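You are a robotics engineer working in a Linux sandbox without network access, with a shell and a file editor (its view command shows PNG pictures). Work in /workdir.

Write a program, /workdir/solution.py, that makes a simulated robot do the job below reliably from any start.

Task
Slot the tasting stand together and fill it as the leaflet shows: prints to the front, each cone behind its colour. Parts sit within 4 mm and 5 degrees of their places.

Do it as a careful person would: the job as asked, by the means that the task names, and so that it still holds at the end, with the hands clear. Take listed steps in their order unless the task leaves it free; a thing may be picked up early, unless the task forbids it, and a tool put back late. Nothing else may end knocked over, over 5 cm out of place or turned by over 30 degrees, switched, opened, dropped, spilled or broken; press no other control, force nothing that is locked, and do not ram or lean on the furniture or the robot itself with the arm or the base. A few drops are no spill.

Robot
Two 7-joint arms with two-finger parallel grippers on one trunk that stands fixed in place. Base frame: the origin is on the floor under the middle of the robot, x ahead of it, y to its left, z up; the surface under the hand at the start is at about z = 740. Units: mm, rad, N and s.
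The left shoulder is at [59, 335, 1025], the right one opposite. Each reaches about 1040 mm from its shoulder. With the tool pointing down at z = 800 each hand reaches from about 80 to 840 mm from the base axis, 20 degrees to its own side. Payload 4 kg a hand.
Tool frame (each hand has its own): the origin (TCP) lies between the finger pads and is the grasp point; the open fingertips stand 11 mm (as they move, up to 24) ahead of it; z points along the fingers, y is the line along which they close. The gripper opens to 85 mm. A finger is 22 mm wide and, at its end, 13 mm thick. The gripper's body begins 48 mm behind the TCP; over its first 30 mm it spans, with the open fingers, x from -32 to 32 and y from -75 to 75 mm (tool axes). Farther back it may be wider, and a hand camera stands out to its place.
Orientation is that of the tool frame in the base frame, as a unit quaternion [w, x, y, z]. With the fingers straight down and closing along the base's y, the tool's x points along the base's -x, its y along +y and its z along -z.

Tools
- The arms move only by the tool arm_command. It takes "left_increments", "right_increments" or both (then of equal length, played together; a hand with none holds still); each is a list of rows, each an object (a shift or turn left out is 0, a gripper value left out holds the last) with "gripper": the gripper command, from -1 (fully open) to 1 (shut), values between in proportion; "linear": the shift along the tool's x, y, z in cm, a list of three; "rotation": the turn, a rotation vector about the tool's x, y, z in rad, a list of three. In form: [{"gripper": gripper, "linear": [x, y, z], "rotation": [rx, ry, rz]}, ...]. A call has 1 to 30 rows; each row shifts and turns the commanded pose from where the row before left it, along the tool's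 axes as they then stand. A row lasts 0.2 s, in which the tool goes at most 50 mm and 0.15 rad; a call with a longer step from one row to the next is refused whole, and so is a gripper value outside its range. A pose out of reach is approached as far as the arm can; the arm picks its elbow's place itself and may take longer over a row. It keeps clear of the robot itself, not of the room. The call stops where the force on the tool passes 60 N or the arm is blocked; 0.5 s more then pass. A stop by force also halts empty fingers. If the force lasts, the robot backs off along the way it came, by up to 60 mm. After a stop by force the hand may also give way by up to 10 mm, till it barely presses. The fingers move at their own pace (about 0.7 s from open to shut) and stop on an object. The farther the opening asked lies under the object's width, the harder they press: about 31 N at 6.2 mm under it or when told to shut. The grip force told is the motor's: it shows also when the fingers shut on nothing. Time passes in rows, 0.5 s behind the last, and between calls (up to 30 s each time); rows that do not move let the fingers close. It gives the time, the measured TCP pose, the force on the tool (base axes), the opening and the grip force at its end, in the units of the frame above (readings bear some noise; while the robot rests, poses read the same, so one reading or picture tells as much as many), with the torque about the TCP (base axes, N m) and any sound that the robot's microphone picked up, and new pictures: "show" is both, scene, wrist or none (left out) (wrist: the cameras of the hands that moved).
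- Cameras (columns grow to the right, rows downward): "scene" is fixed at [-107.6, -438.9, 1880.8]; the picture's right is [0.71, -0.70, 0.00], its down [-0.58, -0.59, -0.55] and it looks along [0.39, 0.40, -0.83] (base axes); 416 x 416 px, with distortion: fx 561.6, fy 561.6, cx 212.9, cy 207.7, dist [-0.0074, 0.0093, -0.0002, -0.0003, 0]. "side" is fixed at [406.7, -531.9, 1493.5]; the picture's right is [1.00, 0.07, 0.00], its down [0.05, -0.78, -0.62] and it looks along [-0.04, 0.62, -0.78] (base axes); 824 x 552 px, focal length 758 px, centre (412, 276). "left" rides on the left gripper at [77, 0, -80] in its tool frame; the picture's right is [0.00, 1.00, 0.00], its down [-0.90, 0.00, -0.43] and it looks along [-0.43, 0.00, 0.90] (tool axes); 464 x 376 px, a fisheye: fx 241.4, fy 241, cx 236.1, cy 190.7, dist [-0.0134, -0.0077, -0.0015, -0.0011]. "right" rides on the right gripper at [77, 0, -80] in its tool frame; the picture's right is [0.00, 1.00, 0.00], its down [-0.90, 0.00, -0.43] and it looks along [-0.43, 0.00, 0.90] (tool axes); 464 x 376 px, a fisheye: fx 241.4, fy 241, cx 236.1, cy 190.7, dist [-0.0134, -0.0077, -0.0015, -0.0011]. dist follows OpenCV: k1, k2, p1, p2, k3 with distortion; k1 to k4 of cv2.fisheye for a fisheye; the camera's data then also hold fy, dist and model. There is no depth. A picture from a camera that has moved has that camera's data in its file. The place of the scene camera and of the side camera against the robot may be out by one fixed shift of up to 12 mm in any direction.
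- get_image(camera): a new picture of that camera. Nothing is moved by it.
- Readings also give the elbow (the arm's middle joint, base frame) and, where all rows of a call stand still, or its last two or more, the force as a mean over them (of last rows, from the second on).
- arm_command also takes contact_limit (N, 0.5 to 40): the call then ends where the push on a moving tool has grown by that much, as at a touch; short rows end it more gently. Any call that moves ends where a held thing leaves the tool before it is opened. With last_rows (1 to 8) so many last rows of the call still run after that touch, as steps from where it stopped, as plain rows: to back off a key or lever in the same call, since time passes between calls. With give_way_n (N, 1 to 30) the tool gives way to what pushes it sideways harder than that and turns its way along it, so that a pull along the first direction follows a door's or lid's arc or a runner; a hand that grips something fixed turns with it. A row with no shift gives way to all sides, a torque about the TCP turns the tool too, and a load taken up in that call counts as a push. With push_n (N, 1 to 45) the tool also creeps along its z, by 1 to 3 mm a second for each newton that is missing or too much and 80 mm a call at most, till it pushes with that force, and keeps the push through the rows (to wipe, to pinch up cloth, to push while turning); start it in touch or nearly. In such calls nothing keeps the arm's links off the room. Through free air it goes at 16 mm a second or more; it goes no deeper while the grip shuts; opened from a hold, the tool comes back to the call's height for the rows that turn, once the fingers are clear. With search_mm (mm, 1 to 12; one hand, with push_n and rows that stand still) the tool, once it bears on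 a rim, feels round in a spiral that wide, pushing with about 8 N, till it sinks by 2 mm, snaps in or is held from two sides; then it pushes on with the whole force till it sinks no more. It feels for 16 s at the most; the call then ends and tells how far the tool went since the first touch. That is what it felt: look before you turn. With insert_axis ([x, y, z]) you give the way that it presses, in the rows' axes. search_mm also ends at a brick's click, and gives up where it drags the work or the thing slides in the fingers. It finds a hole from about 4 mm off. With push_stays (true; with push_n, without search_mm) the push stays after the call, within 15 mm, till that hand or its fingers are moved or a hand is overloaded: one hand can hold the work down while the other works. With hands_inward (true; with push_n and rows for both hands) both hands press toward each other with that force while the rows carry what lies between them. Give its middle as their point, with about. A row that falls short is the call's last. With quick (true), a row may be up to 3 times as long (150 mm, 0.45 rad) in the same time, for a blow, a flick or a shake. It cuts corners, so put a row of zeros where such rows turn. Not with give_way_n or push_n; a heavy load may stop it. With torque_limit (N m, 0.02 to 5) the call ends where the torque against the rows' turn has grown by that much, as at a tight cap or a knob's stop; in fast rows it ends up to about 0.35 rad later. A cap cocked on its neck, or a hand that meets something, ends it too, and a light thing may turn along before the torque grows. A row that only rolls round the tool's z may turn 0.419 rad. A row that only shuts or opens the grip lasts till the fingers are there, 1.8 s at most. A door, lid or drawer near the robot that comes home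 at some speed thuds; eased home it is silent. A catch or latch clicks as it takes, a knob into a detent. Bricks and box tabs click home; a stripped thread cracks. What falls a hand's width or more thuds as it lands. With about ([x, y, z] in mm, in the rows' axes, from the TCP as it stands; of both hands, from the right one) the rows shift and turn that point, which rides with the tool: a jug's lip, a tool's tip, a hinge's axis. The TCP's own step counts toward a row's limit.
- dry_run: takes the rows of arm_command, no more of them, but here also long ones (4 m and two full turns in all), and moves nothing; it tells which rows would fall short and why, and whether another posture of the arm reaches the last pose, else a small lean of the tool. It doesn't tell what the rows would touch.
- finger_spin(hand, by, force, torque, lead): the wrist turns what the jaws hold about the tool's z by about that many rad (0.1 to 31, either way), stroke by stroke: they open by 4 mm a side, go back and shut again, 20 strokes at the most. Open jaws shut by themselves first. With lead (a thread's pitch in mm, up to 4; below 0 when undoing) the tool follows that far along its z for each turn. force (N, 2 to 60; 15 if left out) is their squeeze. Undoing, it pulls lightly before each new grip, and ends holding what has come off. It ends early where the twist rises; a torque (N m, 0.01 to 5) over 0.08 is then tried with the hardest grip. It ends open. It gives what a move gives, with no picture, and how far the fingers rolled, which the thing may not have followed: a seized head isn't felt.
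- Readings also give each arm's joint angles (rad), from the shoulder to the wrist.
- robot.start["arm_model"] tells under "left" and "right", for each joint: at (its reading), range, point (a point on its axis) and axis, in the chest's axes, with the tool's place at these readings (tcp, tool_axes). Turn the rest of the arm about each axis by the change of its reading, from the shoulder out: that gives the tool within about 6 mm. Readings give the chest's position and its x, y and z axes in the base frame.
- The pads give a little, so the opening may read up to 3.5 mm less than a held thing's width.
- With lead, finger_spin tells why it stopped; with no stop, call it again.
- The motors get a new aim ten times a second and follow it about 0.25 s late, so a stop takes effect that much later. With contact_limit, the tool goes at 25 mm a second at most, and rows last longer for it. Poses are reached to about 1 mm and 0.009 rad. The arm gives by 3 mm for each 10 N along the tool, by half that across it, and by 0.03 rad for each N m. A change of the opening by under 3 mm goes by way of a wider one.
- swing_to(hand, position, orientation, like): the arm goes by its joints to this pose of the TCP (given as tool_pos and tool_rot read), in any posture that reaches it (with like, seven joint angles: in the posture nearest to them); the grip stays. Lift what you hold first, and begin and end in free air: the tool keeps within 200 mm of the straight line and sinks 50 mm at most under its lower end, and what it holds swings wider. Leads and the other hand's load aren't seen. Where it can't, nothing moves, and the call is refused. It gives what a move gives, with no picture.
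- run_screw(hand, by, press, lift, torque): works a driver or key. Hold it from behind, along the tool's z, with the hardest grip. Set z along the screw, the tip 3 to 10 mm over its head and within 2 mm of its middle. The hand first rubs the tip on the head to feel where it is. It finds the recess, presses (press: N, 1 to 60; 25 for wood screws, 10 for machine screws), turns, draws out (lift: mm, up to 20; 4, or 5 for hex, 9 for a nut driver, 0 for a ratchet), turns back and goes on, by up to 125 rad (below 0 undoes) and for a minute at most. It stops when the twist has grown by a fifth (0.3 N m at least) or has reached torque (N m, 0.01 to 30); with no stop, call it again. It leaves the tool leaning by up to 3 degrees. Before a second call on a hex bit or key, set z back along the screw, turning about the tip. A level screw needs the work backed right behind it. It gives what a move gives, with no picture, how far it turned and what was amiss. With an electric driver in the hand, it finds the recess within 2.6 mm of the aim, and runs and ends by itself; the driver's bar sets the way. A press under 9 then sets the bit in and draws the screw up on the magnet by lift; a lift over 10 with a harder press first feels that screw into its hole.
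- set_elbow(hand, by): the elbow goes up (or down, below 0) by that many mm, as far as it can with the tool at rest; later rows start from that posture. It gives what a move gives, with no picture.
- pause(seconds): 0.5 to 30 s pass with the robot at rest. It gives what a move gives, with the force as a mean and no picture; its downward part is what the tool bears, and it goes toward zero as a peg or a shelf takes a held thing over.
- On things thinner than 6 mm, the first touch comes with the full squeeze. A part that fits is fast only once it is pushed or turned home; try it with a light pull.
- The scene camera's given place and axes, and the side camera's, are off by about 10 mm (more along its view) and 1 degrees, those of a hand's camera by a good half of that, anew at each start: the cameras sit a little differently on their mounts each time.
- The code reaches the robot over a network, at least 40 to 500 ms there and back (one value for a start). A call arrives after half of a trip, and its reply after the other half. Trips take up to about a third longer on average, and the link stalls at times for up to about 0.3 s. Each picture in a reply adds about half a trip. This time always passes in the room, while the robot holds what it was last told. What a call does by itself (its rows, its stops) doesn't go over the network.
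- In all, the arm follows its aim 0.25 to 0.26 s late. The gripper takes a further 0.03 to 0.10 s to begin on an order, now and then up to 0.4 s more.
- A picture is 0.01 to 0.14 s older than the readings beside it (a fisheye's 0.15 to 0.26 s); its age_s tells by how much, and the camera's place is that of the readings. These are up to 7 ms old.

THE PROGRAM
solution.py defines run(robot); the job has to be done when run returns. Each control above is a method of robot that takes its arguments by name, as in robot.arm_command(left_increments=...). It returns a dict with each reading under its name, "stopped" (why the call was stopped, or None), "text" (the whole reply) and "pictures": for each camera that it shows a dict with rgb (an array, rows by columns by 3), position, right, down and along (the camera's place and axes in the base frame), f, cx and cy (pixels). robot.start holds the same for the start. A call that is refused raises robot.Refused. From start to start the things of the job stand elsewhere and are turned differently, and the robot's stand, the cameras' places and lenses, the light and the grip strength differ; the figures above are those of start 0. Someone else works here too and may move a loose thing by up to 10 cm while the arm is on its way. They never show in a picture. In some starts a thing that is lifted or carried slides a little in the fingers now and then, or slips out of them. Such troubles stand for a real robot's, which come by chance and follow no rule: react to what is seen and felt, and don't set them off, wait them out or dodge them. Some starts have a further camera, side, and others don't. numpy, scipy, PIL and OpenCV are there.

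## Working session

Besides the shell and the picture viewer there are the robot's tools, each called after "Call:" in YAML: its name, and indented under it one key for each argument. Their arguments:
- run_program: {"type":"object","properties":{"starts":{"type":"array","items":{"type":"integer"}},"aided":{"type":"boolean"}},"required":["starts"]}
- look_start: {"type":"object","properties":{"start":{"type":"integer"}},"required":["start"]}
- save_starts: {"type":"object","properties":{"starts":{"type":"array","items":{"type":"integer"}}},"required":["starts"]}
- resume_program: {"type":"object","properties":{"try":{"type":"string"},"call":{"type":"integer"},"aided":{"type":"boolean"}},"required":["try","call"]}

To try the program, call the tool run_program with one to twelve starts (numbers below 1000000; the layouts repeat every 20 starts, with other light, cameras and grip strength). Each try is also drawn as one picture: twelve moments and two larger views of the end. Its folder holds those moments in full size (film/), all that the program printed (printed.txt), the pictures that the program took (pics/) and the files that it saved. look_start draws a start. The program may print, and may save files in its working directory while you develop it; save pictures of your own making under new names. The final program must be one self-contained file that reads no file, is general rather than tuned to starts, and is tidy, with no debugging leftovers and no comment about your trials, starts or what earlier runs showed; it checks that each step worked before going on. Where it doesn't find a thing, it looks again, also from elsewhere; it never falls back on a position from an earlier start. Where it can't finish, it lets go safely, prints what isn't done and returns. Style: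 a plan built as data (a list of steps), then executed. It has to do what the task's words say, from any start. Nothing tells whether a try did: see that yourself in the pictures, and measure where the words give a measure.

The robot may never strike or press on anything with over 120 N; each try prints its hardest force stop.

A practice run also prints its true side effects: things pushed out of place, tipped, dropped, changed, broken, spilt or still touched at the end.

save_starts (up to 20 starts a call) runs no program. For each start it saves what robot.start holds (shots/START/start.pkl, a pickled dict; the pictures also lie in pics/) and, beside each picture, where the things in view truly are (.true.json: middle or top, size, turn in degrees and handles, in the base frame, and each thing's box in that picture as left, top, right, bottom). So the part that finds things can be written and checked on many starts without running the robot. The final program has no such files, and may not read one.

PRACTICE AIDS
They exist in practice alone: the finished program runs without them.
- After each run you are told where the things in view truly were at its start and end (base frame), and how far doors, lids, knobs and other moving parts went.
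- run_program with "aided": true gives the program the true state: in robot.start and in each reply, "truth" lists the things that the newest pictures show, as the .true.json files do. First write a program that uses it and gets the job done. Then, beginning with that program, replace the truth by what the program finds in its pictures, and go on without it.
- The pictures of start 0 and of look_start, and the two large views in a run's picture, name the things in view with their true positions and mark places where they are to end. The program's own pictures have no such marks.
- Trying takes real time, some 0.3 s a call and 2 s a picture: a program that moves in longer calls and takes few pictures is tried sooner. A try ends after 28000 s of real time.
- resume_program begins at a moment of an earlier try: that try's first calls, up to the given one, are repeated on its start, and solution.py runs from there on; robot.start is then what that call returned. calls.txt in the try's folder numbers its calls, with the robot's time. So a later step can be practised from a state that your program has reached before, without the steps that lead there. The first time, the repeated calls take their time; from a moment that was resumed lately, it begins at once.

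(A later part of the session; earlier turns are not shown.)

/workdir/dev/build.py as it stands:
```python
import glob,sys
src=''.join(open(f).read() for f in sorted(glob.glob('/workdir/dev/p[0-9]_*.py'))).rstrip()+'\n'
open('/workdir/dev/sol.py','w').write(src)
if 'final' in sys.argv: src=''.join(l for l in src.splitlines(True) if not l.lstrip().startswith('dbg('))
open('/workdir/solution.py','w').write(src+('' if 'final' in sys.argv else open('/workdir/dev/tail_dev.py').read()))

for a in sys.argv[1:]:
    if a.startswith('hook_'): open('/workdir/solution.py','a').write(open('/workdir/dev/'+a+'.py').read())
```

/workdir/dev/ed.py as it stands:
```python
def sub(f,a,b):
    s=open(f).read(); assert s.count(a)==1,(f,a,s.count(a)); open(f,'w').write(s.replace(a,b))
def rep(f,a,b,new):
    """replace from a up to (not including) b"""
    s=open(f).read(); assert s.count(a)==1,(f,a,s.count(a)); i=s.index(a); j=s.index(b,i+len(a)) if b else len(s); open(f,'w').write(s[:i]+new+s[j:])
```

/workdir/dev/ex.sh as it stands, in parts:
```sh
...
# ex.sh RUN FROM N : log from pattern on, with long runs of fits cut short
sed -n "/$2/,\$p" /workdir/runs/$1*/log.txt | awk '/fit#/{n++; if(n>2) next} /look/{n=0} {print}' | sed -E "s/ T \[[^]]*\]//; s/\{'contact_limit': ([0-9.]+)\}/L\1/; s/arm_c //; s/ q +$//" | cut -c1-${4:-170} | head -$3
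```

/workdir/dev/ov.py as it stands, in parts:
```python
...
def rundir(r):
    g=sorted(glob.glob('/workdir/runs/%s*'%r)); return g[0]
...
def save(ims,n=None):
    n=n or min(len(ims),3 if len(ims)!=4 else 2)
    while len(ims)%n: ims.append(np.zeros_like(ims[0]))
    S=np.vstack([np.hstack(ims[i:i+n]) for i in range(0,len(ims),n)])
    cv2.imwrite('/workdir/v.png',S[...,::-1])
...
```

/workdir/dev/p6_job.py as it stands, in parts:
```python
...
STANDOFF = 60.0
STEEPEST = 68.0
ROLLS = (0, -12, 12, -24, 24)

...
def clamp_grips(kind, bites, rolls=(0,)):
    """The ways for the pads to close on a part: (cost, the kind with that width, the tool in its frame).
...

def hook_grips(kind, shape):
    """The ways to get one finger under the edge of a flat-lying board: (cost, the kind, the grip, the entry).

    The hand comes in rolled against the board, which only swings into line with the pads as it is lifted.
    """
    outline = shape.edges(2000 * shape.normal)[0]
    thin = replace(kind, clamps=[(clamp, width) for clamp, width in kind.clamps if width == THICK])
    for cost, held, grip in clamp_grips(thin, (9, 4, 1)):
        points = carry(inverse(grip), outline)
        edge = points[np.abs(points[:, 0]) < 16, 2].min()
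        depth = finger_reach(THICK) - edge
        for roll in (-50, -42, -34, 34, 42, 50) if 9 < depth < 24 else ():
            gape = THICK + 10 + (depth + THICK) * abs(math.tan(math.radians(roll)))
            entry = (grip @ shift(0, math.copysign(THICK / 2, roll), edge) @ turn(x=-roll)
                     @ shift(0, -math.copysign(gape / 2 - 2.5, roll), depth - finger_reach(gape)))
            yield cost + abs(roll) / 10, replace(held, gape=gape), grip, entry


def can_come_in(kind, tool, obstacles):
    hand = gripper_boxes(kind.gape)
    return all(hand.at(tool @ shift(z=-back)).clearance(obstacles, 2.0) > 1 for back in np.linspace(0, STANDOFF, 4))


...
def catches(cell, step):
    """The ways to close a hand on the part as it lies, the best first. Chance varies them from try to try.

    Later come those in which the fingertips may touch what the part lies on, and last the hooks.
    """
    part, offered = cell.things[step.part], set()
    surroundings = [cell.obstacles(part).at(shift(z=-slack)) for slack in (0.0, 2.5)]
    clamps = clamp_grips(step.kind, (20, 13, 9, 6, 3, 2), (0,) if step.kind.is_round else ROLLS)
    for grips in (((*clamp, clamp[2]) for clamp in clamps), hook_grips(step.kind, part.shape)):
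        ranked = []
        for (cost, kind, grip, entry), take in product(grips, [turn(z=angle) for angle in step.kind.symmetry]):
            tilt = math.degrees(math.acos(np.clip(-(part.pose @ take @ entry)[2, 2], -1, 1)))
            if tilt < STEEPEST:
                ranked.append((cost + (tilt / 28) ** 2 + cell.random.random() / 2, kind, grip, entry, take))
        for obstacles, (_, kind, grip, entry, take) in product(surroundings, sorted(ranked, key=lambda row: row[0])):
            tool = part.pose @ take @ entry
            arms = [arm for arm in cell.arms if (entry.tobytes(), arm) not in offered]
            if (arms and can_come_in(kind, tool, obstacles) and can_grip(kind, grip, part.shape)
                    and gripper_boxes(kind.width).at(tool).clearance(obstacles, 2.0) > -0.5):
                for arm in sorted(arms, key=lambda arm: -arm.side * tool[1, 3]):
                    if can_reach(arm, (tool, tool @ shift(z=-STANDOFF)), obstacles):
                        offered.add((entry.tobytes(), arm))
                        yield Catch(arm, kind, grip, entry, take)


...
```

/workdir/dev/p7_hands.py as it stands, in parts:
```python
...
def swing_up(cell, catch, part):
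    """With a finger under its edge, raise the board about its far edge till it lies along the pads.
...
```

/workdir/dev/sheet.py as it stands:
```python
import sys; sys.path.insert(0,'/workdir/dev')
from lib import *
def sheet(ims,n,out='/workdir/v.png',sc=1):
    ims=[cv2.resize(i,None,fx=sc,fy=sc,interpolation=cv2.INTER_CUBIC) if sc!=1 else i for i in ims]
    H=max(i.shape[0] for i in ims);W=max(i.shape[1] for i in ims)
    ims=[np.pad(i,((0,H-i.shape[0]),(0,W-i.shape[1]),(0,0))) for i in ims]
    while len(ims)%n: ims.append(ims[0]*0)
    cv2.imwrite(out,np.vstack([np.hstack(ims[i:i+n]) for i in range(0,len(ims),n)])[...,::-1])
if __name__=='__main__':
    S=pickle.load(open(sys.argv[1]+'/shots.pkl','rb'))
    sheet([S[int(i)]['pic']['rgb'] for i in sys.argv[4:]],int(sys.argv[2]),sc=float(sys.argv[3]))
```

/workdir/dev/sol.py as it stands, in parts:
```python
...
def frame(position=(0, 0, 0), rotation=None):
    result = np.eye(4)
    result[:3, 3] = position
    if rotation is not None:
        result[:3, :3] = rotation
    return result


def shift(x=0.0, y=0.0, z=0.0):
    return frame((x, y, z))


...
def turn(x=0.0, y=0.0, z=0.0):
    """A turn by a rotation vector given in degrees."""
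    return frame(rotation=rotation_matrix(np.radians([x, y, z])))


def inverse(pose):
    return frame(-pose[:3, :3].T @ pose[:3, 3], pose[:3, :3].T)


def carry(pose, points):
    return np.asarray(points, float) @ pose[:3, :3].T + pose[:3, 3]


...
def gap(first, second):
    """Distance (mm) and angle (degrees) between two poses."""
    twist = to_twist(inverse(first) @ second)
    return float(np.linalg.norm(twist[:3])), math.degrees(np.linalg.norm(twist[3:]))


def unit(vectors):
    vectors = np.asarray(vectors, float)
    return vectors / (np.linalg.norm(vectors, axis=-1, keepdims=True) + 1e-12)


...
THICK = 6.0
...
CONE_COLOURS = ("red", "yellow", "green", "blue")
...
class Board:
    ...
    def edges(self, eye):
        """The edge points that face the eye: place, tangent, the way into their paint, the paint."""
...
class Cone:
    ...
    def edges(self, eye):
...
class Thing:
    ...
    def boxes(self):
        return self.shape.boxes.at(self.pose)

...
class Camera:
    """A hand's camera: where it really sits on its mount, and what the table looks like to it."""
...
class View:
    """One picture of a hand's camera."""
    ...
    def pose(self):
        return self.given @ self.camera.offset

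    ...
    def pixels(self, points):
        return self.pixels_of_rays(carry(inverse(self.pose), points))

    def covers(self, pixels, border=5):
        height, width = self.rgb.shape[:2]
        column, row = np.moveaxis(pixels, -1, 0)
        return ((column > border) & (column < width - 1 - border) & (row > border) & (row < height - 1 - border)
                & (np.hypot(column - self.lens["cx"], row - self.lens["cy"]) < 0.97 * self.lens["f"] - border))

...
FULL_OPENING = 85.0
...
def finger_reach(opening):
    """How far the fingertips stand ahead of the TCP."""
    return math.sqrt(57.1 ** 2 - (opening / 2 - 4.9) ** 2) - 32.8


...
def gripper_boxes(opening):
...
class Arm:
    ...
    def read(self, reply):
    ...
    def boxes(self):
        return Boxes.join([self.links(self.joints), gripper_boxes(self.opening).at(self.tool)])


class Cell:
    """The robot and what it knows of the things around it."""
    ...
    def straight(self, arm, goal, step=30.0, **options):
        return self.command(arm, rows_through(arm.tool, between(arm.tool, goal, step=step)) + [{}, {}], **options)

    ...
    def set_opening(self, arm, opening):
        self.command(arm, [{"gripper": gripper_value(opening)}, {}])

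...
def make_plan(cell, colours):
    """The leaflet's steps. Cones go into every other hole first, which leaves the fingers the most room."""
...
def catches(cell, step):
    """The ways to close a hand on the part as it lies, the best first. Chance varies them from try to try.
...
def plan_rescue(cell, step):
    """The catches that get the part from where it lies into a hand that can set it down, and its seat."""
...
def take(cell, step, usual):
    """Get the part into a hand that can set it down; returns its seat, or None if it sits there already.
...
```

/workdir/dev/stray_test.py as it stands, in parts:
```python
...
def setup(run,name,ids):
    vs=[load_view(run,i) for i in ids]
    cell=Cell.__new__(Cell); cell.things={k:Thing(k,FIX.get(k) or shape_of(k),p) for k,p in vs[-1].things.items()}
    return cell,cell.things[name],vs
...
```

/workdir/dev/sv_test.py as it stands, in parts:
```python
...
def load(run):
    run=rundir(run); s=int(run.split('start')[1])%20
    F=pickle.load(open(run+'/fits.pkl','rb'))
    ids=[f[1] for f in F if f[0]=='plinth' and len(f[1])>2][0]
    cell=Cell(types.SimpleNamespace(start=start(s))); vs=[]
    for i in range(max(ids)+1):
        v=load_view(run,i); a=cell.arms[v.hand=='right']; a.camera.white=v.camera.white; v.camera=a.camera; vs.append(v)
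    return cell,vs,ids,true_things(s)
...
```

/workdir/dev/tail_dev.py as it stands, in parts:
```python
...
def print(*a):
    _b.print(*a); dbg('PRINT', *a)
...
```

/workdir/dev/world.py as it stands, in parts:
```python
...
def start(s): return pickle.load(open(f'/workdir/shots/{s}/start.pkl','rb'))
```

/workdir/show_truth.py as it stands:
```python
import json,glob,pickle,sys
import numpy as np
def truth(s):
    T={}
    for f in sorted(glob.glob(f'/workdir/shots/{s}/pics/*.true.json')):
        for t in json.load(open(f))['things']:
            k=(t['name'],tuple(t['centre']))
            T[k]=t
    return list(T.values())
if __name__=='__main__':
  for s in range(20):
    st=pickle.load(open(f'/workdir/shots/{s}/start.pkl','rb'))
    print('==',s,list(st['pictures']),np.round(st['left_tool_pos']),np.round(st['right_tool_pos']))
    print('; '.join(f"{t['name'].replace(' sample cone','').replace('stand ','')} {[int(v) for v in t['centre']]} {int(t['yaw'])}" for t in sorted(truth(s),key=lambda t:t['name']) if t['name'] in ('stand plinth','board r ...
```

```bash
cd /workdir/dev; sed -n '/^def swing_up/,/^def seize/p' bak/029/p7_hands.py; sed -n '155,175p' ../runs/040_start65/calls.txt | cut -c1-140; grep -n "^#15[5-9]\|^#16\|^#17[0-2]\|DROP\|TROUBLE" ../runs/040_start65/log.txt | cut -c1-110 | head -24; sed -n '/^def setup/,/^def /p' stray_test.py; sed -n 1,60p p3_vision.py
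```

```text
def swing_up(cell, catch, part):
    """With a finger under its edge, shut the hand and raise the board about its far edge till the pads lie on it."""
    arm, corners = catch.arm, part.shape.boxes.corners.reshape(-1, 3)
    lever = catch.grip[:3, 3] - corners[np.argmax(corners @ catch.grip[:3, 2])]
    swing = rotation_vector(catch.entry @ inverse(catch.grip))
    arc = [shift(*part.pose[:3, :3] @ (rotation_matrix(share * swing) @ lever - lever)) @ arm.tool
           for share in np.linspace(0.05, 1, 20)]
    cell.command(arm, [{"gripper": 1}, {}])
    cell.command(arm, rows_through(arm.tool, arc), contact_limit=25)
    part.pose = arm.tool @ inverse(catch.grip)


def seize(cell, catch, part):
155 428.9 s arm_command
156 432.9 s arm_command
157 435.4 s arm_command
158 438.9 s arm_command
159 441.9 s arm_command
160 447.2 s arm_command
161 449.5 s swing_to
162 451.4 s arm_command
163 458.0 s arm_command
164 459.1 s arm_command
165 461.9 s arm_command
166 463.0 s arm_command
167 466.0 s arm_command
168 467.1 s arm_command
169 474.0 s arm_command
170 475.1 s arm_command
171 506.6 s arm_command
172 513.4 s arm_command
173 514.9 s arm_command
174 516.1 s arm_command
175 519.7 s arm_command
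24:#16 36s arm_c l 2  [617.3, 81.3, 922.1] F [-0.1, -1.6, 0.1] T [0.0, 0.03, -0.04] w 85.2 0.2 q  
78:DROPS {'sign board': 175.15721028164194}
309:#155 429s arm_c l 5 {'contact_limit': 6} [598.4, 303.6, 905.1] F [-0.1, -0.4, -0.2] T [-0.02, 0.04, -0.03]
310:#156 433s arm_c l 16 {'contact_limit': 5} [599.2, 305.5, 865.1] F [-0.9, -0.7, 1.0] T [-0.02, -0.03, 0.03]
311:#157 435s arm_c l 7  [598.1, 302.9, 864.5] F [0.1, 0.1, 0.0] T [-0.06, -0.02, -0.01] w 6.1 33.1 q  
312:#158 439s arm_c l 14 {'contact_limit': 12} [598.5, 303.0, 909.6] F [0.2, -0.6, 0.1] T [-0.02, -0.01, -0.02
313:DROP sign board 175.15721028164194 [  8.73 -55.98 167.57]
314:#159 442s arm_c l 9  [610.6, 218.6, 1033.6] F [0.5, -0.4, -0.2] T [-0.03, -0.01, -0.04] w 0.1 27.8 q [-0.6
315:TROUBLE Trouble('the sign board slipped out of the hand')
316:#160 447s arm_c l 23  [292.4, 639.5, 1089.4] F [-0.5, 0.2, -0.3] T [0.03, 0.03, 0.02] w 0.1 27.8 q [-1.3, 
317:#161 450s swing l 0  [292.3, 639.5, 1088.7] F [-0.2, 0.1, 0.1] T [0.0, -0.04, -0.02] w 0.1 27.4 q [-1.0, 0
318:#162 451s arm_c l 2  [292.5, 639.5, 1088.9] F [0.2, 0.1, -0.4] T [-0.04, -0.02, -0.02] w 85.2 0.1 q  
319:#163 458s arm_c l 29  [605.7, 211.6, 1043.3] F [0.2, 0.0, -0.2] T [0.0, 0.01, 0.01] w 85.2 0.0 q [-0.1, 0.
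320:#164 459s arm_c l 2  [605.6, 211.7, 1043.5] F [0.0, -0.7, -0.1] T [0.01, 0.01, -0.02] w 85.2 0.1 q  
322:#165 462s arm_c l 10  [497.9, 215.7, 977.0] F [0.6, -0.1, -0.2] T [0.01, -0.03, -0.01] w 85.2 0.1 q [-0.4,
323:#166 463s arm_c l 2  [498.0, 215.6, 976.9] F [-0.2, 0.1, 0.1] T [-0.02, 0.02, -0.05] w 85.2 0.2 q  
325:#167 466s arm_c l 11  [572.9, 108.4, 975.6] F [-0.4, 0.3, 0.5] T [0.03, 0.02, 0.01] w 85.2 0.0 q [0.4, 0.7
326:#168 467s arm_c l 2  [573.0, 108.6, 976.0] F [0.3, -0.8, 0.3] T [-0.02, -0.03, 0.01] w 85.2 0.1 q  
328:#169 474s arm_c l 30  [573.6, 322.1, 974.6] F [1.2, 0.3, 0.5] T [0.01, -0.02, -0.04] w 85.2 0.1 q [-0.0, 0
329:#170 475s arm_c l 2  [573.6, 322.0, 974.6] F [-0.7, 0.1, -0.8] T [0.0, 0.0, 0.03] w 85.2 0.2 q  
393:#171 507s arm_c l 2  [573.6, 322.0, 974.6] F [0.9, -0.6, 0.1] T [-0.03, 0.01, 0.02] w 45.5 0.2 q  
394:#172 513s arm_c l 30  [571.8, 420.7, 891.7] F [0.7, 0.1, -0.2] T [0.01, 0.0, 0.04] w 45.5 0.3 q [-0.2, 0.4
426:TROUBLE Moved("the sign board isn't where it was")
515:TROUBLE Blocked('the fingers met something beside the sign board')
def setup(run,name,ids):
    vs=[load_view(run,i) for i in ids]
    cell=Cell.__new__(Cell); cell.things={k:Thing(k,FIX.get(k) or shape_of(k),p) for k,p in vs[-1].things.items()}
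    return cell,cell.things[name],vs
if __name__=='__main__':
    ims=[]
    for spec in sys.argv[1:]:
        prefix,key=spec.split(':')
        for run,name,ids,pt in cases(prefix):
            if key not in name or not (run.endswith(prefix) or 'start' not in prefix): continue
            cell,part,vs=setup(run,name,ids); t=time.time(); ok=match_stray(cell,part,vs,pt,[])
            s=fit(Thing(name,part.shape,part.pose),vs,cell.screens(part),ANY_WAY,(2,))
            print(run[-11:],name,ok,part.boxes().corners.mean((0,1)),part.pose[:3,2],' '.join('%.2f/%d'%x for x in s),'%.0fs'%(time.time()-t),flush=True)
            ims+=[draw(v,[(part,(0,255,255))],cell.screens(part),size=330,pad=35) for v in vs]
    save(ims,4)
# ---------------------------------------------------------------- seeing

BURNT = 246.0
CAMERA_LEAN = 25.5
MOUNT = shift(77, 0, -80) @ turn(y=-CAMERA_LEAN) @ turn(z=90)
MOUNT_PLAY = np.array([8, 8, 12, 0.012, 0.012, 0.012])


def freedom(x, y, z, roll, pitch, yaw):
    """How far a fit may plausibly move a thing along (mm) and about (degrees) its own axes."""
    return np.array([x, y, z, *np.radians([roll, pitch, yaw])])


class Camera:
    """A hand's camera: where it really sits on its mount, and what the table looks like to it."""

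    def __init__(self):
        self.mount = MOUNT.copy()
        self.offset = np.eye(4)
        self.white = None


class View:
    """One picture of a hand's camera."""

    def __init__(self, camera, picture):
        self.camera, self.lens = camera, picture
        self.rgb = np.asarray(picture["rgb"], np.float32)
        left, _, right = np.linalg.svd(np.stack([picture[key] for key in ("right", "down", "along")], 1))
        self.given = frame(picture["position"], left @ right)
        self.tool = self.given @ inverse(camera.mount)
        self.robot = Boxes.of([])
        self._likeness = {}

    @property
    def pose(self):
        return self.given @ self.camera.offset

    @property
    def eye(self):
        return self.pose[:3, 3]

    def pixels_of_rays(self, rays):
        x, y, z = np.moveaxis(rays, -1, 0)
        radius = np.hypot(x, y) + 1e-9
        angle = np.minimum(np.arctan2(radius, z), 1.4)
        bent = angle * np.polyval([*self.lens["dist"][::-1], 1], angle ** 2) / radius
        return np.stack([self.lens["f"] * bent * x + self.lens["cx"],
                         self.lens["fy"] * bent * y + self.lens["cy"]], -1)

    def pixels(self, points):
        return self.pixels_of_rays(carry(inverse(self.pose), points))

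    def covers(self, pixels, border=5):
        height, width = self.rgb.shape[:2]
        column, row = np.moveaxis(pixels, -1, 0)
        return ((column > border) & (column < width - 1 - border) & (row > border) & (row < height - 1 - border)
                & (np.hypot(column - self.lens["cx"], row - self.lens["cy"]) < 0.97 * self.lens["f"] - border))

    def table_colour(self):
```

```bash
cd /workdir/runs; for d in 029_start61 029_start64 030_start60 030_start65; do echo == $d; grep -E "FOUND|rescue l|rescue r|^#" $d/log.txt | sed -E "s/ q \[[^]]*\]//; s/arm_c //; s/\{'contact_limit': ([0-9.]+)\}/L\1/; s/array//g; s/ +/ /g" | awk '/FOUND|rescue/{print substr($0,1,110); next} {a[NR]=$0} /L25/{print a[NR-2]; print a[NR-1]; print $0}' | cut -c1-125; done; grep -n "def pointing" -A3 ../dev/p4_arm.py; cat ../dev/hook_cfg.py | head -20
```

```text
== 029_start61
FOUND sign board [530.62 330.43 766.53] [-0.99 -0.11 0. ]
 rescue left [(6.0, ([-118., 0., 60.]), ([1., 0., 0.])), (6.0, ([ 0., 0., 95.]), ([ 0., 0., -1.]))]
#179 533s l 14 L5 [538.6, 453.7, 781.3] F [0.7, -0.3, 0.3] T [0.01, 0.0, 0.02] w 38.6 0.0 
#180 534s l 2 [537.8, 453.3, 779.7] F [-0.5, 0.5, 0.2] T [0.06, 0.01, 0.01] w 0.3 22.6 q stopped in row 2 (left hand): the he
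#181 545s l 20 L25 [548.1, 354.7, 990.7] F [0.9, 1.0, 0.4] T [-0.02, 0.02, 0.0] w 0.3 22.8 
FOUND sign board [536.02 298.8 766.86] [-0.99 -0.11 0.01]
FOUND sign board [535.8 298.66 766.73] [-0.99 -0.11 0.01]
 rescue left [(6.0, ([-85., 0., 115.]), ([ 0.26, 0. , -0.97]))]
#209 684s l 15 L5 [505.3, 209.1, 782.5] F [-0.5, -1.4, 0.5] T [0.0, -0.01, 0.01] w 37.9 0.0 
#210 686s l 2 [504.8, 208.3, 784.9] F [-0.9, -0.9, 1.0] T [0.02, 0.0, -0.02] w 0.0 22.1 q stopped in row 2 (left hand): the h
#211 693s l 20 L25 [567.2, 235.3, 928.8] F [0.4, -1.2, 0.3] T [0.0, 0.01, -0.03] w 0.0 22.5 
FOUND sign board [551.97 307.57 766.62] [-0.98 -0.18 -0. ]
 rescue left [(6.0, ([121., 0., 14.]), ([-1., 0., 0.])), (6.0, ([ 0., 0., 95.]), ([ 0., 0., -1.]))]
#230 774s l 14 L5 [594.0, 448.6, 781.5] F [0.0, 0.2, -0.4] T [-0.01, 0.01, -0.01] w 30.7 0.0 
#231 776s l 2 [593.8, 449.0, 782.3] F [1.5, 0.4, 2.1] T [-0.5, 0.05, 0.05] w 16.1 28.3 q 
#232 784s l 20 L25 [609.6, 378.3, 964.6] F [0.2, -0.3, -2.1] T [0.13, -0.07, -0.01] w 6.1 27.4 
== 029_start64
FOUND sign board [623.37 248.11 755.8 ] [ 0.94 -0.27 -0.2 ]
 rescue left [(6.0, ([-120., 0., 17.]), ([0.5 , 0. , 0.87])), (6.0, ([ 4., 0., 96.]), ([ 0.26, 0. , -0.97]))]
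#182 576s l 15 L5 [521.5, 147.3, 788.3] F [-0.1, -0.3, -0.2] T [-0.02, 0.02, 0.03] w 32.6 0.1 
#183 577s l 2 [522.5, 145.7, 790.6] F [1.0, -0.6, 1.9] T [0.48, -0.63, -0.25] w 16.0 42.5 q 
#184 584s l 20 L25 [588.9, 160.8, 903.2] F [0.3, -0.7, -1.1] T [-0.14, 0.07, -0.02] w 6.3 42.1 
== 030_start60
FOUND sign board [455.47 297.56 766.71] [-0.97 -0.26 0. ]
 rescue left [(6.0, ([118., 0., 34.]), ([-1., 0., 0.])), (6.0, ([ 0., 0., 95.]), ([ 0., 0., -1.]))]
#176 551s l 6 L6 [538.1, 167.4, 809.4] F [0.2, 0.3, 0.1] T [0.02, 0.01, 0.02] w 38.9 0.1 q 
#177 555s l 14 L5 [532.6, 189.2, 781.9] F [0.8, 0.2, 0.3] T [-0.02, -0.01, -0.02] w 38.9 0.1 
#178 564s l 20 L25 [512.4, 269.6, 976.1] F [-0.5, 0.8, 0.1] T [0.0, -0.03, 0.0] w 8.4 0.0 
FOUND sign board [452.73 305.7 766.79] [-0.97 -0.26 0.01]
 rescue left [(6.0, ([-118., 0., 89.]), ([ 0.97, 0. , -0.26])), (6.0, ([ 0., 0., 95.]), ([ 0., 0., -1.]))]
#196 650s l 5 L6 [399.8, 442.0, 808.0] F [0.2, 0.0, -0.7] T [0.02, -0.01, -0.02] w 42.0 0.1 q 
#197 653s l 14 L5 [411.9, 421.9, 779.9] F [0.0, 0.5, -0.1] T [-0.04, 0.0, -0.02] w 42.0 0.0 
#198 663s l 20 L25 [455.4, 345.8, 985.0] F [-0.4, 0.5, 0.1] T [-0.02, -0.02, 0.06] w 7.9 0.0 
FOUND sign board [456.22 294.04 766.58] [-0.96 -0.27 0.01]
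 rescue left [(6.0, ([-118., -0., 14.]), ([ 1., -0., 0.])), (6.0, ([ 0., 0., 95.]), ([ 0., 0., -1.]))]
#219 763s l 3 L6 [478.4, 461.8, 804.5] F [-0.1, -0.1, -0.6] T [0.01, 0.02, 0.0] w 32.9 0.0 q 
#220 766s l 14 L5 [486.1, 435.7, 780.5] F [-0.4, -0.1, 0.1] T [0.02, -0.01, 0.01] w 32.9 0.0 
#221 774s l 20 L25 [501.5, 381.4, 947.5] F [0.0, 0.2, -0.9] T [-0.01, 0.02, -0.01] w 8.4 0.0 
FOUND sign board [458.09 285.44 766.94] [-0.97 -0.26 0.01]
 rescue left [(6.0, ([118., 0., 34.]), ([-1., 0., 0.])), (6.0, ([ 0., 0., 95.]), ([ 0., 0., -1.]))]
#238 851s l 3 L6 [540.5, 155.8, 809.3] F [-0.3, -0.1, 0.0] T [-0.01, 0.0, -0.02] w 39.2 0.0 q 
#239 854s l 14 L5 [534.8, 177.8, 782.7] F [-0.4, 0.2, -0.4] T [0.02, 0.01, -0.04] w 39.2 0.1 
#240 864s l 20 L25 [513.1, 256.8, 975.7] F [-0.9, 0.5, 0.3] T [-0.01, -0.05, -0.02] w 9.3 0.0 
== 030_start65
FOUND sign board [526.97 260.5 767.4 ] [-0.99 -0.14 0.01]
 rescue right [(6.0, ([ 85., 0., 112.]), ([ 0., 0., -1.]))]
#177 529s r 3 L6 [479.6, 168.2, 807.7] F [0.5, 0.3, -0.2] T [0.01, -0.01, 0.0] w 44.3 0.1 q 
#178 533s r 15 L5 [502.4, 171.6, 779.4] F [0.1, 0.2, 0.0] T [0.0, -0.02, -0.03] w 44.3 0.0 
#179 537s r 20 L25 [534.4, 175.3, 871.5] F [-0.1, -0.1, 0.0] T [-0.01, 0.02, 0.03] w 8.4 0.5 
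34:def pointing(position, yaw, lean=0.0):
35-    """A tool pose with the fingers down, leaning by lean towards the heading yaw."""
36-    return shift(*position) @ turn(z=yaw) @ turn(y=180 - lean)
37-
SALT = 'a'; GROUPS = [(0, 1), (2,), (3,), (5, 6, 7, 8), (9,)]
```

```bash
cd /workdir/dev; export OMP_NUM_THREADS=1; python3 build.py >/dev/null; sed -n 1,40p ov.py | head -50; cat > grip_view.py <<'EOF'
import glob,pickle,sys,numpy as np,cv2
from PIL import Image
src=open('/workdir/dev/sol.py').read(); dbg=lambda *a:None
exec(src)
n=len(gripper_boxes(10).centres)
cands=[]
for f in glob.glob('/workdir/runs/0[234]*/views/*.pkl'):
    d=pickle.load(open(f,'rb')); c,h,a=d['robot']
    if len(c)!=2*n+3: continue
    c,h,a=c[n+3:],h[n+3:],a[n+3:]
    R=a[0].T; p=c[0]-R@np.array([0,0,-63]); tool=frame(p,R)
    w=2*(abs((c[5]-p)@R[:,1])-6.5)
    cam=Camera(); cam.offset=d['offset']; v=View(cam,d['pic'])
    m=carry(tool,(0,0,-50)); s=unit(m-v.eye); dist=np.linalg.norm(m-v.eye)
    px=v.pixels(carry(tool,[(0,80,-90),(0,-80,-90),(0,0,20)]))
    if v.covers(px).all() and w<45: cands.append((-(s@R[:,0])+dist/600,f,w,tool,v))
cands.sort(key=lambda r:r[0]); print(len(cands))
ims=[]
for sc,f,w,tool,v in cands[:40:7]:
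    print(round(sc,2),f[-34:],round(w,1))
    k=4; im=cv2.resize(np.uint8(v.rgb),None,fx=k,fy=k,interpolation=cv2.INTER_CUBIC)
    im=np.uint8(255*(im/255.)**0.6)
    P=lambda y,z,x=0: tuple(np.int32((v.pixels(carry(tool,(x,y,z)))+0.5)*k))
    half,tip=w/2,finger_reach(w)
    for s in (-1,1):
        for y0,y1,z0,z1 in [(half,half+13,tip-28,tip),(half,half+32,tip-58,tip-28),(56,78,-97,-35)]:
            cv2.polylines(im,[np.array([P(s*y0,z0),P(s*y1,z0),P(s*y1,z1),P(s*y0,z1)])],True,(0,255,255),1)
    pts=np.array([P(y,z) for y in (-95,95) for z in (-130,35)]); x0,y0=np.maximum(pts.min(0),0); x1,y1=pts.max(0)
    ims.append(cv2.resize(im[y0:y1,x0:x1],(420,420)))
while len(ims)%3: ims.append(ims[0]*0)
Image.fromarray(np.vstack([np.hstack(ims[i:i+3]) for i in range(0,len(ims),3)])).save('/workdir/v.png')
EOF
python3 grip_view.py
```

```text
"""overlay: python3 ov.py RUN FIT [views...]  -> v.png (crop round the thing, zoomed)"""
import sys,pickle,glob,time
sys.path.insert(0,'/workdir/dev')
from sol import *
from sheet import sheet
def shape_of(name):
    if 'side' in name: return SIDE
    if 'rail' in name: return make_rail(CONE_COLOURS)
    if 'sign' in name: return SIGN
    if name=='cone shelf': return SHELF
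    if name=='plinth': return PLINTH
    if 'pot' in name: return Pot()
    if name.endswith('cone'): return Cone(name.split()[0])
def rundir(r):
    g=sorted(glob.glob('/workdir/runs/%s*'%r)); return g[0]
def load_view(run,i,offset=None):
    d=pickle.load(open('%s/views/%03d.pkl'%(run,i),'rb'))
    c=Camera(); c.offset=d['offset'] if offset is None else offset; c.white=d['white']
    v=View(c,d['pic']); v.robot=Boxes(*d['robot']); v.id=i; v.things=d['things']; v.hand=d['hand']; return v
def draw(v,items,others,Z=3,crop=True,size=640,pad=25):
    im=cv2.resize(np.clip(v.rgb,0,255).astype(np.uint8),None,fx=Z,fy=Z,interpolation=cv2.INTER_CUBIC)
    allp=[]
    for thing,col in items:
        e=visible_edges(v,thing,others)
        if not len(e[0]): continue
        p=v.pixels(carry(thing.pose,e[0])); allp.append(p)
        for x,y in p: cv2.circle(im,(int((x+.5)*Z*4-2),int((y+.5)*Z*4-2)),5,col,-1,cv2.LINE_AA,2)
    if crop and allp:
        p=np.vstack(allp); a=np.maximum(p.min(0)-pad,0)*Z; b=(p.max(0)+pad)*Z
        im=im[int(a[1]):int(b[1]),int(a[0]):int(b[0])]
    s=size/max(im.shape[:2]); im=cv2.resize(im,None,fx=s,fy=s,interpolation=cv2.INTER_AREA if s<1 else cv2.INTER_CUBIC)
    out=np.zeros((size,size,3),np.uint8); out[:im.shape[0],:im.shape[1]]=im
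    cv2.putText(out,str(v.id),(5,20),0,0.7,(255,0,255),2)
    return out
def save(ims,n=None):
    n=n or min(len(ims),3 if len(ims)!=4 else 2)
    while len(ims)%n: ims.append(np.zeros_like(ims[0]))
    S=np.vstack([np.hstack(ims[i:i+n]) for i in range(0,len(ims),n)])
    cv2.imwrite('/workdir/v.png',S[...,::-1])
if __name__=='__main__':bash: 10125 Killed                     python3 grip_view.py
```

```bash
cd /workdir/dev; export OMP_NUM_THREADS=1; python3 - <<'EOF'
s=open('grip_view.py').read()
s=s.replace("cands.append((-(s@R[:,0])+dist/600,f,w,tool,v))","cands.append((-abs(s@R[:,0])+dist/600,f,w,tool))")
s=s.replace("for sc,f,w,tool,v in cands[:40:7]:\n","for sc,f,w,tool in cands[:60:10]:\n    d=pickle.load(open(f,'rb')); cam=Camera(); cam.offset=d['offset']; v=View(cam,d['pic'])\n")
s=s.replace("runs/0[234]*/views","runs/0[34][089]*/views")
open('grip_view.py','w').write(s)
EOF
python3 grip_view.py
```

```text
702
-0.19 r/runs/038_start1077/views/175.pkl 5.9
-0.13 r/runs/038_start1127/views/016.pkl 5.9
-0.1 r/runs/038_start1042/views/038.pkl 24.2
-0.07 r/runs/038_start1047/views/018.pkl 5.9
0.0 dir/runs/039_start18/views/028.pkl 14.1
0.05 r/runs/038_start1077/views/086.pkl 6.3
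```

View /workdir/v.png

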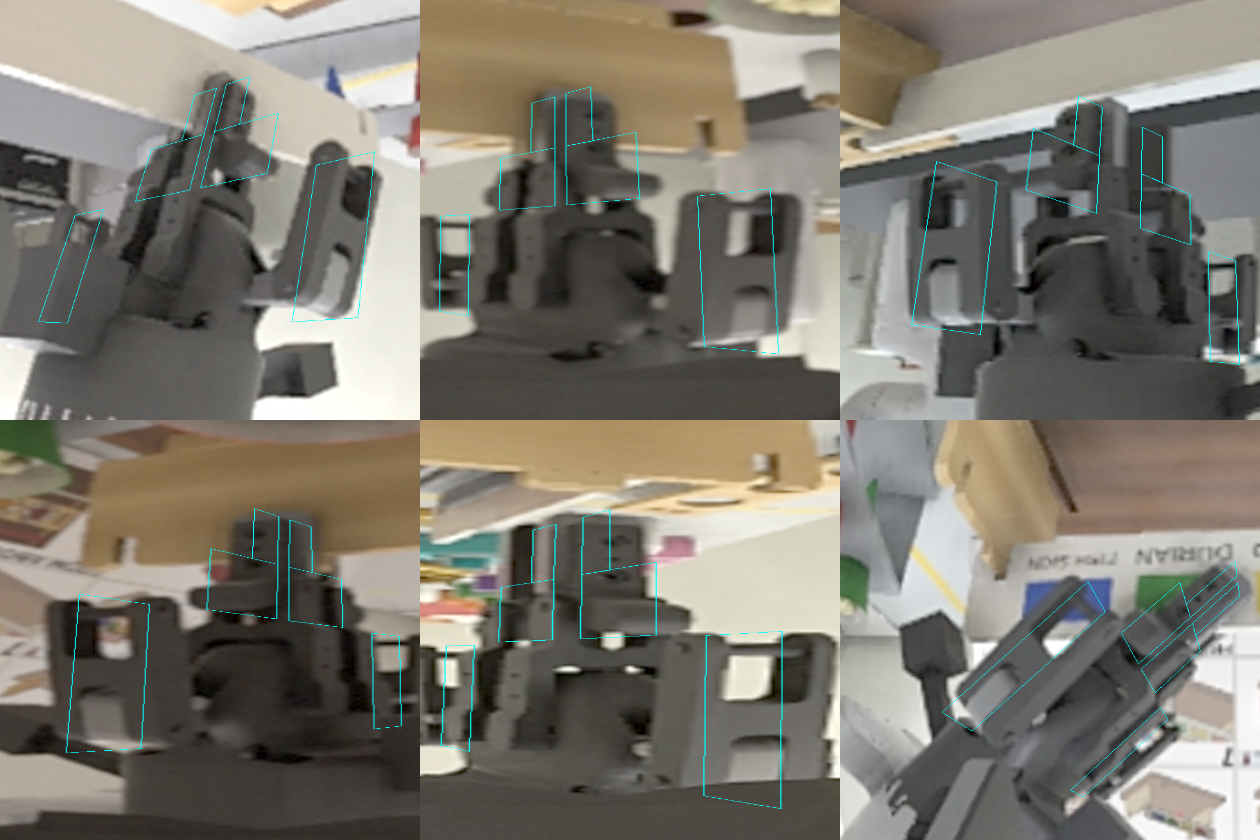

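```bash
cd /workdir; python3 - <<'EOF'
import json,glob,collections
import numpy as np
D=collections.defaultdict(list)
for f in glob.glob('shots/*/pics/*.true.json'):
    d=json.load(open(f))
    items=d if isinstance(d,list) else d.get('things',d)
    for t in items:
        p=t.get('middle') or t.get('top')
        D[t['name']].append((*p,*t.get('size',[0,0,0])[:3]))
for k,v in sorted(D.items()):
    v=np.array(v,float)
    print('%-22s n%4d x %4.0f..%4.0f y %5.0f..%5.0f z %4.0f size %s'%(k,len(v),v[:,0].min(),v[:,0].max(),v[:,1].min(),v[:,1].max(),v[:,2].max(),v[0,3:].round()))
EOF
grep -n "UNSEEN\|unseen\|NEAR_EDGE" dev/p*.py
```

```text
dev/p2_shapes.py:291:UNSEEN = Fixture(Boxes.of([(150, 900, -700, 700, TABLE, TABLE + 142)]))
dev/p4_arm.py:200:                          if thing not in ignored and thing.name not in ("leaflet", "unseen things"))
dev/p5_survey.py:4:NEAR_EDGE = 230.0
dev/p5_survey.py:303:    cell.things = {"unseen things": Thing("unseen things", UNSEEN, np.eye(4))}
dev/p5_survey.py:314:    del cell.things["unseen things"]
dev/p7_hands.py:343:    return sorted((pose for pose in poses if load.at(pose).corners[..., 0].min() > NEAR_EDGE),Traceback (most recent call last):
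  File "<stdin>", line 9, in <module>
TypeError: Value after * must be an iterable, not NoneType
```

```bash
cd /workdir; python3 - <<'EOF'
import json,glob,collections
import numpy as np
D=collections.defaultdict(list)
fs=glob.glob('shots/*/pics/*.true.json')
d=json.load(open(fs[0])); print(str(d)[:420])
for f in fs:
    d=json.load(open(f))
    items=d if isinstance(d,list) else d.get('things',d)
    for t in items:
        ks=[k for k in t if k.startswith(('middle','top'))]
        sz=[k for k in t if k.startswith('size')]
        if ks and sz: D[t['name']].append((*t[ks[0]],*t[sz[0]][:3]))
for k,v in sorted(D.items()):
    v=np.array(v,float)
    print('%-22s n%4d x %4.0f..%4.0f y %5.0f..%5.0f z %4.0f size %s'%(k,len(v),v[:,0].min(),v[:,0].max(),v[:,1].min(),v[:,1].max(),v[:,2].max(),v[0,3:].round()))
EOF
```

```text
{'time_s': 0.0, 'things': [{'name': 'stand plinth', 'centre': [594.0, -20.0, 752.0], 'size': [270.0, 177.0, 24.0], 'yaw': -32.0, 'tilt': 0, 'foot_top_z': [740.0, 764.0], 'box': [363, 286, 607, 458]}, {'name': 'side board', 'centre': [613.0, 311.0, 795.0], 'size': [132.0, 6.0, 99.0], 'yaw': -81.0, 'tilt': 0, 'foot_top_z': [746.0, 845.0], 'box': [562, 182, 583, 264]}, {'name': 'side board', 'centre': [654.0, 318.0, 795
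```

```bash
cd /workdir; python3 - <<'EOF'
import json,glob,collections
import numpy as np
D=collections.defaultdict(list)
for f in glob.glob('shots/*/pics/*.true.json'):
    for t in json.load(open(f))['things']:
        if 'centre' in t: D[t['name']].append((*t['centre'],*t['size'],t['foot_top_z'][1]))
for k,v in sorted(D.items()):
    v=np.array(v,float)
    print('%-20s n%4d x %4.0f..%4.0f y %5.0f..%5.0f top %4.0f size %s'%(k,len(v),v[:,0].min(),v[:,0].max(),v[:,1].min(),v[:,1].max(),v[:,6].max(),v[0,3:6].round()))
EOF
```

```text
blue sample cone     n 640 x  335.. 549 y  -370.. -191 top  856 size [ 46.  46. 100.]
blue snack pot       n   4 x  480.. 480 y   834..  834 top  791 size [85. 75. 51.]
board rest           n 608 x  437.. 634 y   192..  369 top  764 size [200. 170.  24.]
burnt heating bar    n 332 x  286.. 486 y  -545.. -395 top  761 size [184.  14.   9.]
card rest            n 124 x  286.. 486 y  -545.. -395 top  752 size [140.  44.  12.]
cloth cover          n   8 x  466.. 466 y  -660.. -610 top  804 size [258.  25.  12.]
cone carrier         n 636 x  373.. 587 y  -366.. -192 top  825 size [ 80. 300.  85.]
cone shelf           n 640 x  256.. 474 y   119..  333 top  760 size [262.  52.   6.]
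cover knob           n 164 x  506.. 606 y   400..  550 top  766 size [30. 30. 26.]
green sample cone    n 640 x  484.. 701 y  -353.. -193 top  856 size [ 46.  46. 100.]
jar lid              n  80 x  421.. 621 y   400..  550 top  752 size [57. 57. 12.]
label rail           n 640 x  375.. 572 y   194..  368 top  796 size [262.   6.  50.]
leaflet              n 416 x  676.. 835 y  -142..   13 top 1005 size [420. 193. 265.]
pink snack pot       n  12 x  480.. 480 y   610..  610 top  791 size [85. 75. 51.]
press arm            n  24 x  466.. 516 y  -695.. -595 top  849 size [330.  52.  45.]
red sample cone      n 640 x  411.. 625 y  -362.. -192 top  856 size [ 46.  46. 100.]
red snack pot        n  12 x  480.. 480 y   722..  723 top  791 size [85. 75. 51.]
seed jar             n 104 x  321.. 521 y   400..  550 top  787 size [56. 56. 47.]
shelf rest           n 560 x  256.. 474 y   119..  333 top  754 size [118.  68.  14.]
side board           n1280 x  416.. 654 y   187..  373 top  845 size [132.   6.  99.]
sign board           n 640 x  499.. 696 y   177..  381 top  880 size [262.   6. 134.]
stand plinth         n 640 x  401.. 594 y  -116..   36 top  764 size [270. 177.  24.]
teal snack pot       n   8 x  593.. 593 y   609..  610 top  791 size [85. 75. 51.]
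thumb nut            n  96 x  466.. 616 y  -594.. -444 top  811 size [23. 23. 16.]
toothpick pot        n 640 x  240.. 653 y  -414..   75 top  798 size [28. 28. 58.]
yellow sample cone   n 640 x  259.. 473 y  -379.. -189 top  856 size [ 46.  46. 100.]
```

```bash
cd /workdir/dev; cat > /tmp/e2.py <<'EOF'
from ed import *
rep('p6_job.py', 'def hook_grips(', 'def can_come_in', '''def hook_grips(kind, shape):
    """The ways to get one finger under the edge of a flat-lying board: (cost, the kind, the grip, the entry).

    The hand comes in wide open, which lets it lie flattest, and rolled against the board.
    """
    outline = shape.edges(2000 * shape.normal)[0]
    thin = replace(kind, clamps=[(clamp, width) for clamp, width in kind.clamps if width == THICK])
    for cost, held, grip in clamp_grips(thin, (9, 4, 1)):
        points = carry(inverse(grip), outline)
        edge = points[np.abs(points[:, 0]) < 16, 2].min()
        depth = finger_reach(THICK) - edge
        for roll in (-38, -33, -28, -23, 23, 28, 33, 38) if 9 < depth < 24 else ():
            entry = (grip @ shift(0, math.copysign(THICK / 2, roll), edge) @ turn(x=-roll)
                     @ shift(0, -math.copysign(FULL_OPENING / 2 - 2, roll), depth - finger_reach(FULL_OPENING)))
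            yield cost + abs(roll) / 3, replace(held, gape=FULL_OPENING), grip, entry


''')
sub('p6_job.py', '''            tilt = math.degrees(math.acos(np.clip(-(part.pose @ take @ entry)[2, 2], -1, 1)))
            if tilt < STEEPEST:
                ranked.append((cost + (tilt / 28) ** 2 + cell.random.random() / 2, kind, grip, entry, take))
''', '''            tool = part.pose @ take @ entry
            tilt = math.degrees(math.acos(np.clip(-tool[2, 2], -1, 1)))
            outside = max(abs(carry(tool, (0, 0, -100))[1]) - CLEAR_WIDTH / 2, 0)
            if tilt < STEEPEST:
                cost += (tilt / 28) ** 2 + outside / 40 + cell.random.random() / 2
                ranked.append((cost, kind, grip, entry, take))
''')
sub('p6_job.py', '''STEEPEST = 68.0
''', '''STEEPEST = 70.0
CLEAR_WIDTH = 800.0     # beyond it the bench holds things that belong to other work
''')
rep('p7_hands.py', 'def swing_up(', 'def seize', '''def swing_up(cell, catch, part):
    """Shut the hand, whose lower finger raises the board's edge, and rise till the board lies along the pads."""
    corners = part.shape.boxes.corners.reshape(-1, 3)
    pivot = corners[np.argmax(corners @ catch.grip[:3, 2])]
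    swing = frame(rotation=(catch.entry @ inverse(catch.grip))[:3, :3])
    cell.set_opening(catch.arm, 0)
    cell.straight(catch.arm, part.pose @ shift(*pivot) @ swing @ shift(*-pivot) @ catch.grip, 6.0, contact_limit=25)
    part.pose = catch.arm.tool @ inverse(catch.grip)


''')
EOF
PYTHONPATH=. python3 /tmp/e2.py; python3 build.py; sed -n 1,40p rescue2.py
```

```text
from stray2 import *
from world import start
def plan_of(cell): return {s.part:s for s in make_plan(cell,CONE_COLOURS)}
done=set()
for (run,name,ids),pose in C.items():
    if pose is None or (run,name) in done or not any(a.split(':')[0] in run+'/' and a.split(':')[1] in name for a in sys.argv[1:]): continue
    done.add((run,name))
    c0,part,vs=setup(run,name,ids)
    cell=Cell(types.SimpleNamespace(start=start(int(run.split('start')[1])%20))); cell.things=c0.things
    part.pose=pose; t=time.time(); step=plan_of(cell)[name]
    try:
        chain,seat=plan_rescue(cell,step); c=chain[0]; tool=part.pose@c.take@c.grip
        r=(c.arm.name,'tilt %.0f'%math.degrees(math.acos(-tool[2,2])),*['%g %s %s'%(c.kind.width,carry(c.grip,(0,0,finger_reach(c.kind.width))).round(),c.grip[:3,2].round(1)) for c in chain])
    except Trouble as e: r=('NONE',len(list(catches(cell,step))))
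    print(run[-11:],name,part.pose[:3,2],*r,'%.0fs'%(time.time()-t),flush=True)
```

```bash
cd /workdir/dev; export OMP_NUM_THREADS=1; cat > rescue3.py <<'EOF'
from stray_test import *
import types,re,builtins,sol
sol.dbg=lambda *a:None
from world import start
for run in sys.argv[1:]:
    run=rundir(run); lines=open(run+'/log.txt').read().split('\n'); n=0
    for i,l in enumerate(lines):
        if l.startswith('FOUND sign') and n<2:
            nxt=next((m for m in lines[i:] if m.startswith('look ')),None)
            if not nxt: continue
            n+=1
            c0,part,vs=setup(run,'sign board',[int(nxt.split()[1])])
            cell=Cell(types.SimpleNamespace(start=start(int(run.split('start')[1])%20))); cell.things=c0.things
            step={s.part:s for s in make_plan(cell,CONE_COLOURS)}['sign board']; t=time.time()
            try:
                chain,seat=plan_rescue(cell,step); c=chain[0]; tool=part.pose@c.take@c.entry
                r=(c.arm.name,'tilt %.0f roll %.0f'%(math.degrees(math.acos(-tool[2,2])),gap(c.entry,c.grip)[1]),tool[:3,3].round(),tool[:3,2].round(1),*['%g %s %s'%(c.kind.gape,carry(c.grip,(0,0,finger_reach(c.kind.width))).round(),c.grip[:3,2].round(1)) for c in chain])
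            except Trouble as e: r=('NONE',len(list(catches(cell,step))))
            print(run[-11:],part.pose[:3,2].round(2),*r,'%.0fs'%(time.time()-t),flush=True)
EOF
timeout 550 python3 rescue3.py 040_start65 030_start60 029_start61 029_start64 030_start65 030_start61 2>&1 | sed -E 's/ +/ /g; s/\[ /[/g'
```

```text
040_start65 [0.98 0.03 -0.2 ] left tilt 40 roll 38 [618. 435. 785.] [0.6 0.2 -0.8] 85 [-122. 0. 15.] [-0.3 0. 1. ] 24 [-8. 0. 97.] [-0.5 0. -0.9] 19s
040_start65 [0.98 -0.04 -0.18] left tilt 57 roll 23 [627. 435. 792.] [0.8 -0. -0.5] 85 [-122. 0. 15.] [0. 0. 1.] 15 [-24. 0. 113.] [-0.7 0. -0.7] 15 [-62. 0. 107.] [0.3 0. -1. ] 24s
030_start60 [-0.97 -0.26 0. ] right tilt 57 roll 33 [528. 207. 796.] [-0.2 0.8 -0.5] 85 [118. 0. 34.] [-1. 0. 0.] 24 [0. 0. 95.] [0. 0. -1.] 4s
030_start60 [-0.97 -0.26 0.01] right tilt 57 roll 33 [526. 215. 796.] [-0.2 0.8 -0.5] 85 [118. 0. 34.] [-1. 0. 0.] 24 [0. 0. 95.] [0. 0. -1.] 4s
029_start61 [-0.99 -0.11 0. ] left tilt 57 roll 33 [514. 437. 795.] [0.3 -0.8 -0.5] 85 [-118. 0. 89.] [1. 0. -0.3] 24 [0. 0. 95.] [0. 0. -1.] 6s
029_start61 [-0.99 -0.11 0.01] left tilt 57 roll 33 [520. 217. 794.] [0.7 0.5 -0.5] 85 [-84. -0. 115.] [0.5 -0. -0.9] 7s
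029_start64 [0.94 -0.27 -0.2 ] left tilt 47 roll 33 [549. 158. 795.] [0.6 0.4 -0.7] 85 [-116. 0. 20.] [0.7 0. 0.7] 24 [0. 0. 95.] [0. 0. -1.] 5s
030_start65 [-0.99 -0.14 0.01] right tilt 56 roll 33 [521. 179. 793.] [0.8 0.3 -0.6] 85 [83. 0. 107.] [-0.3 0. -1. ] 5s
030_start61 [-0. 0. 1.] left tilt 0 roll 0 [620. 365. 873.] [0. -0. -1.] 15 [-15. 0. 102.] [-0. 0. -1.] 3s
```

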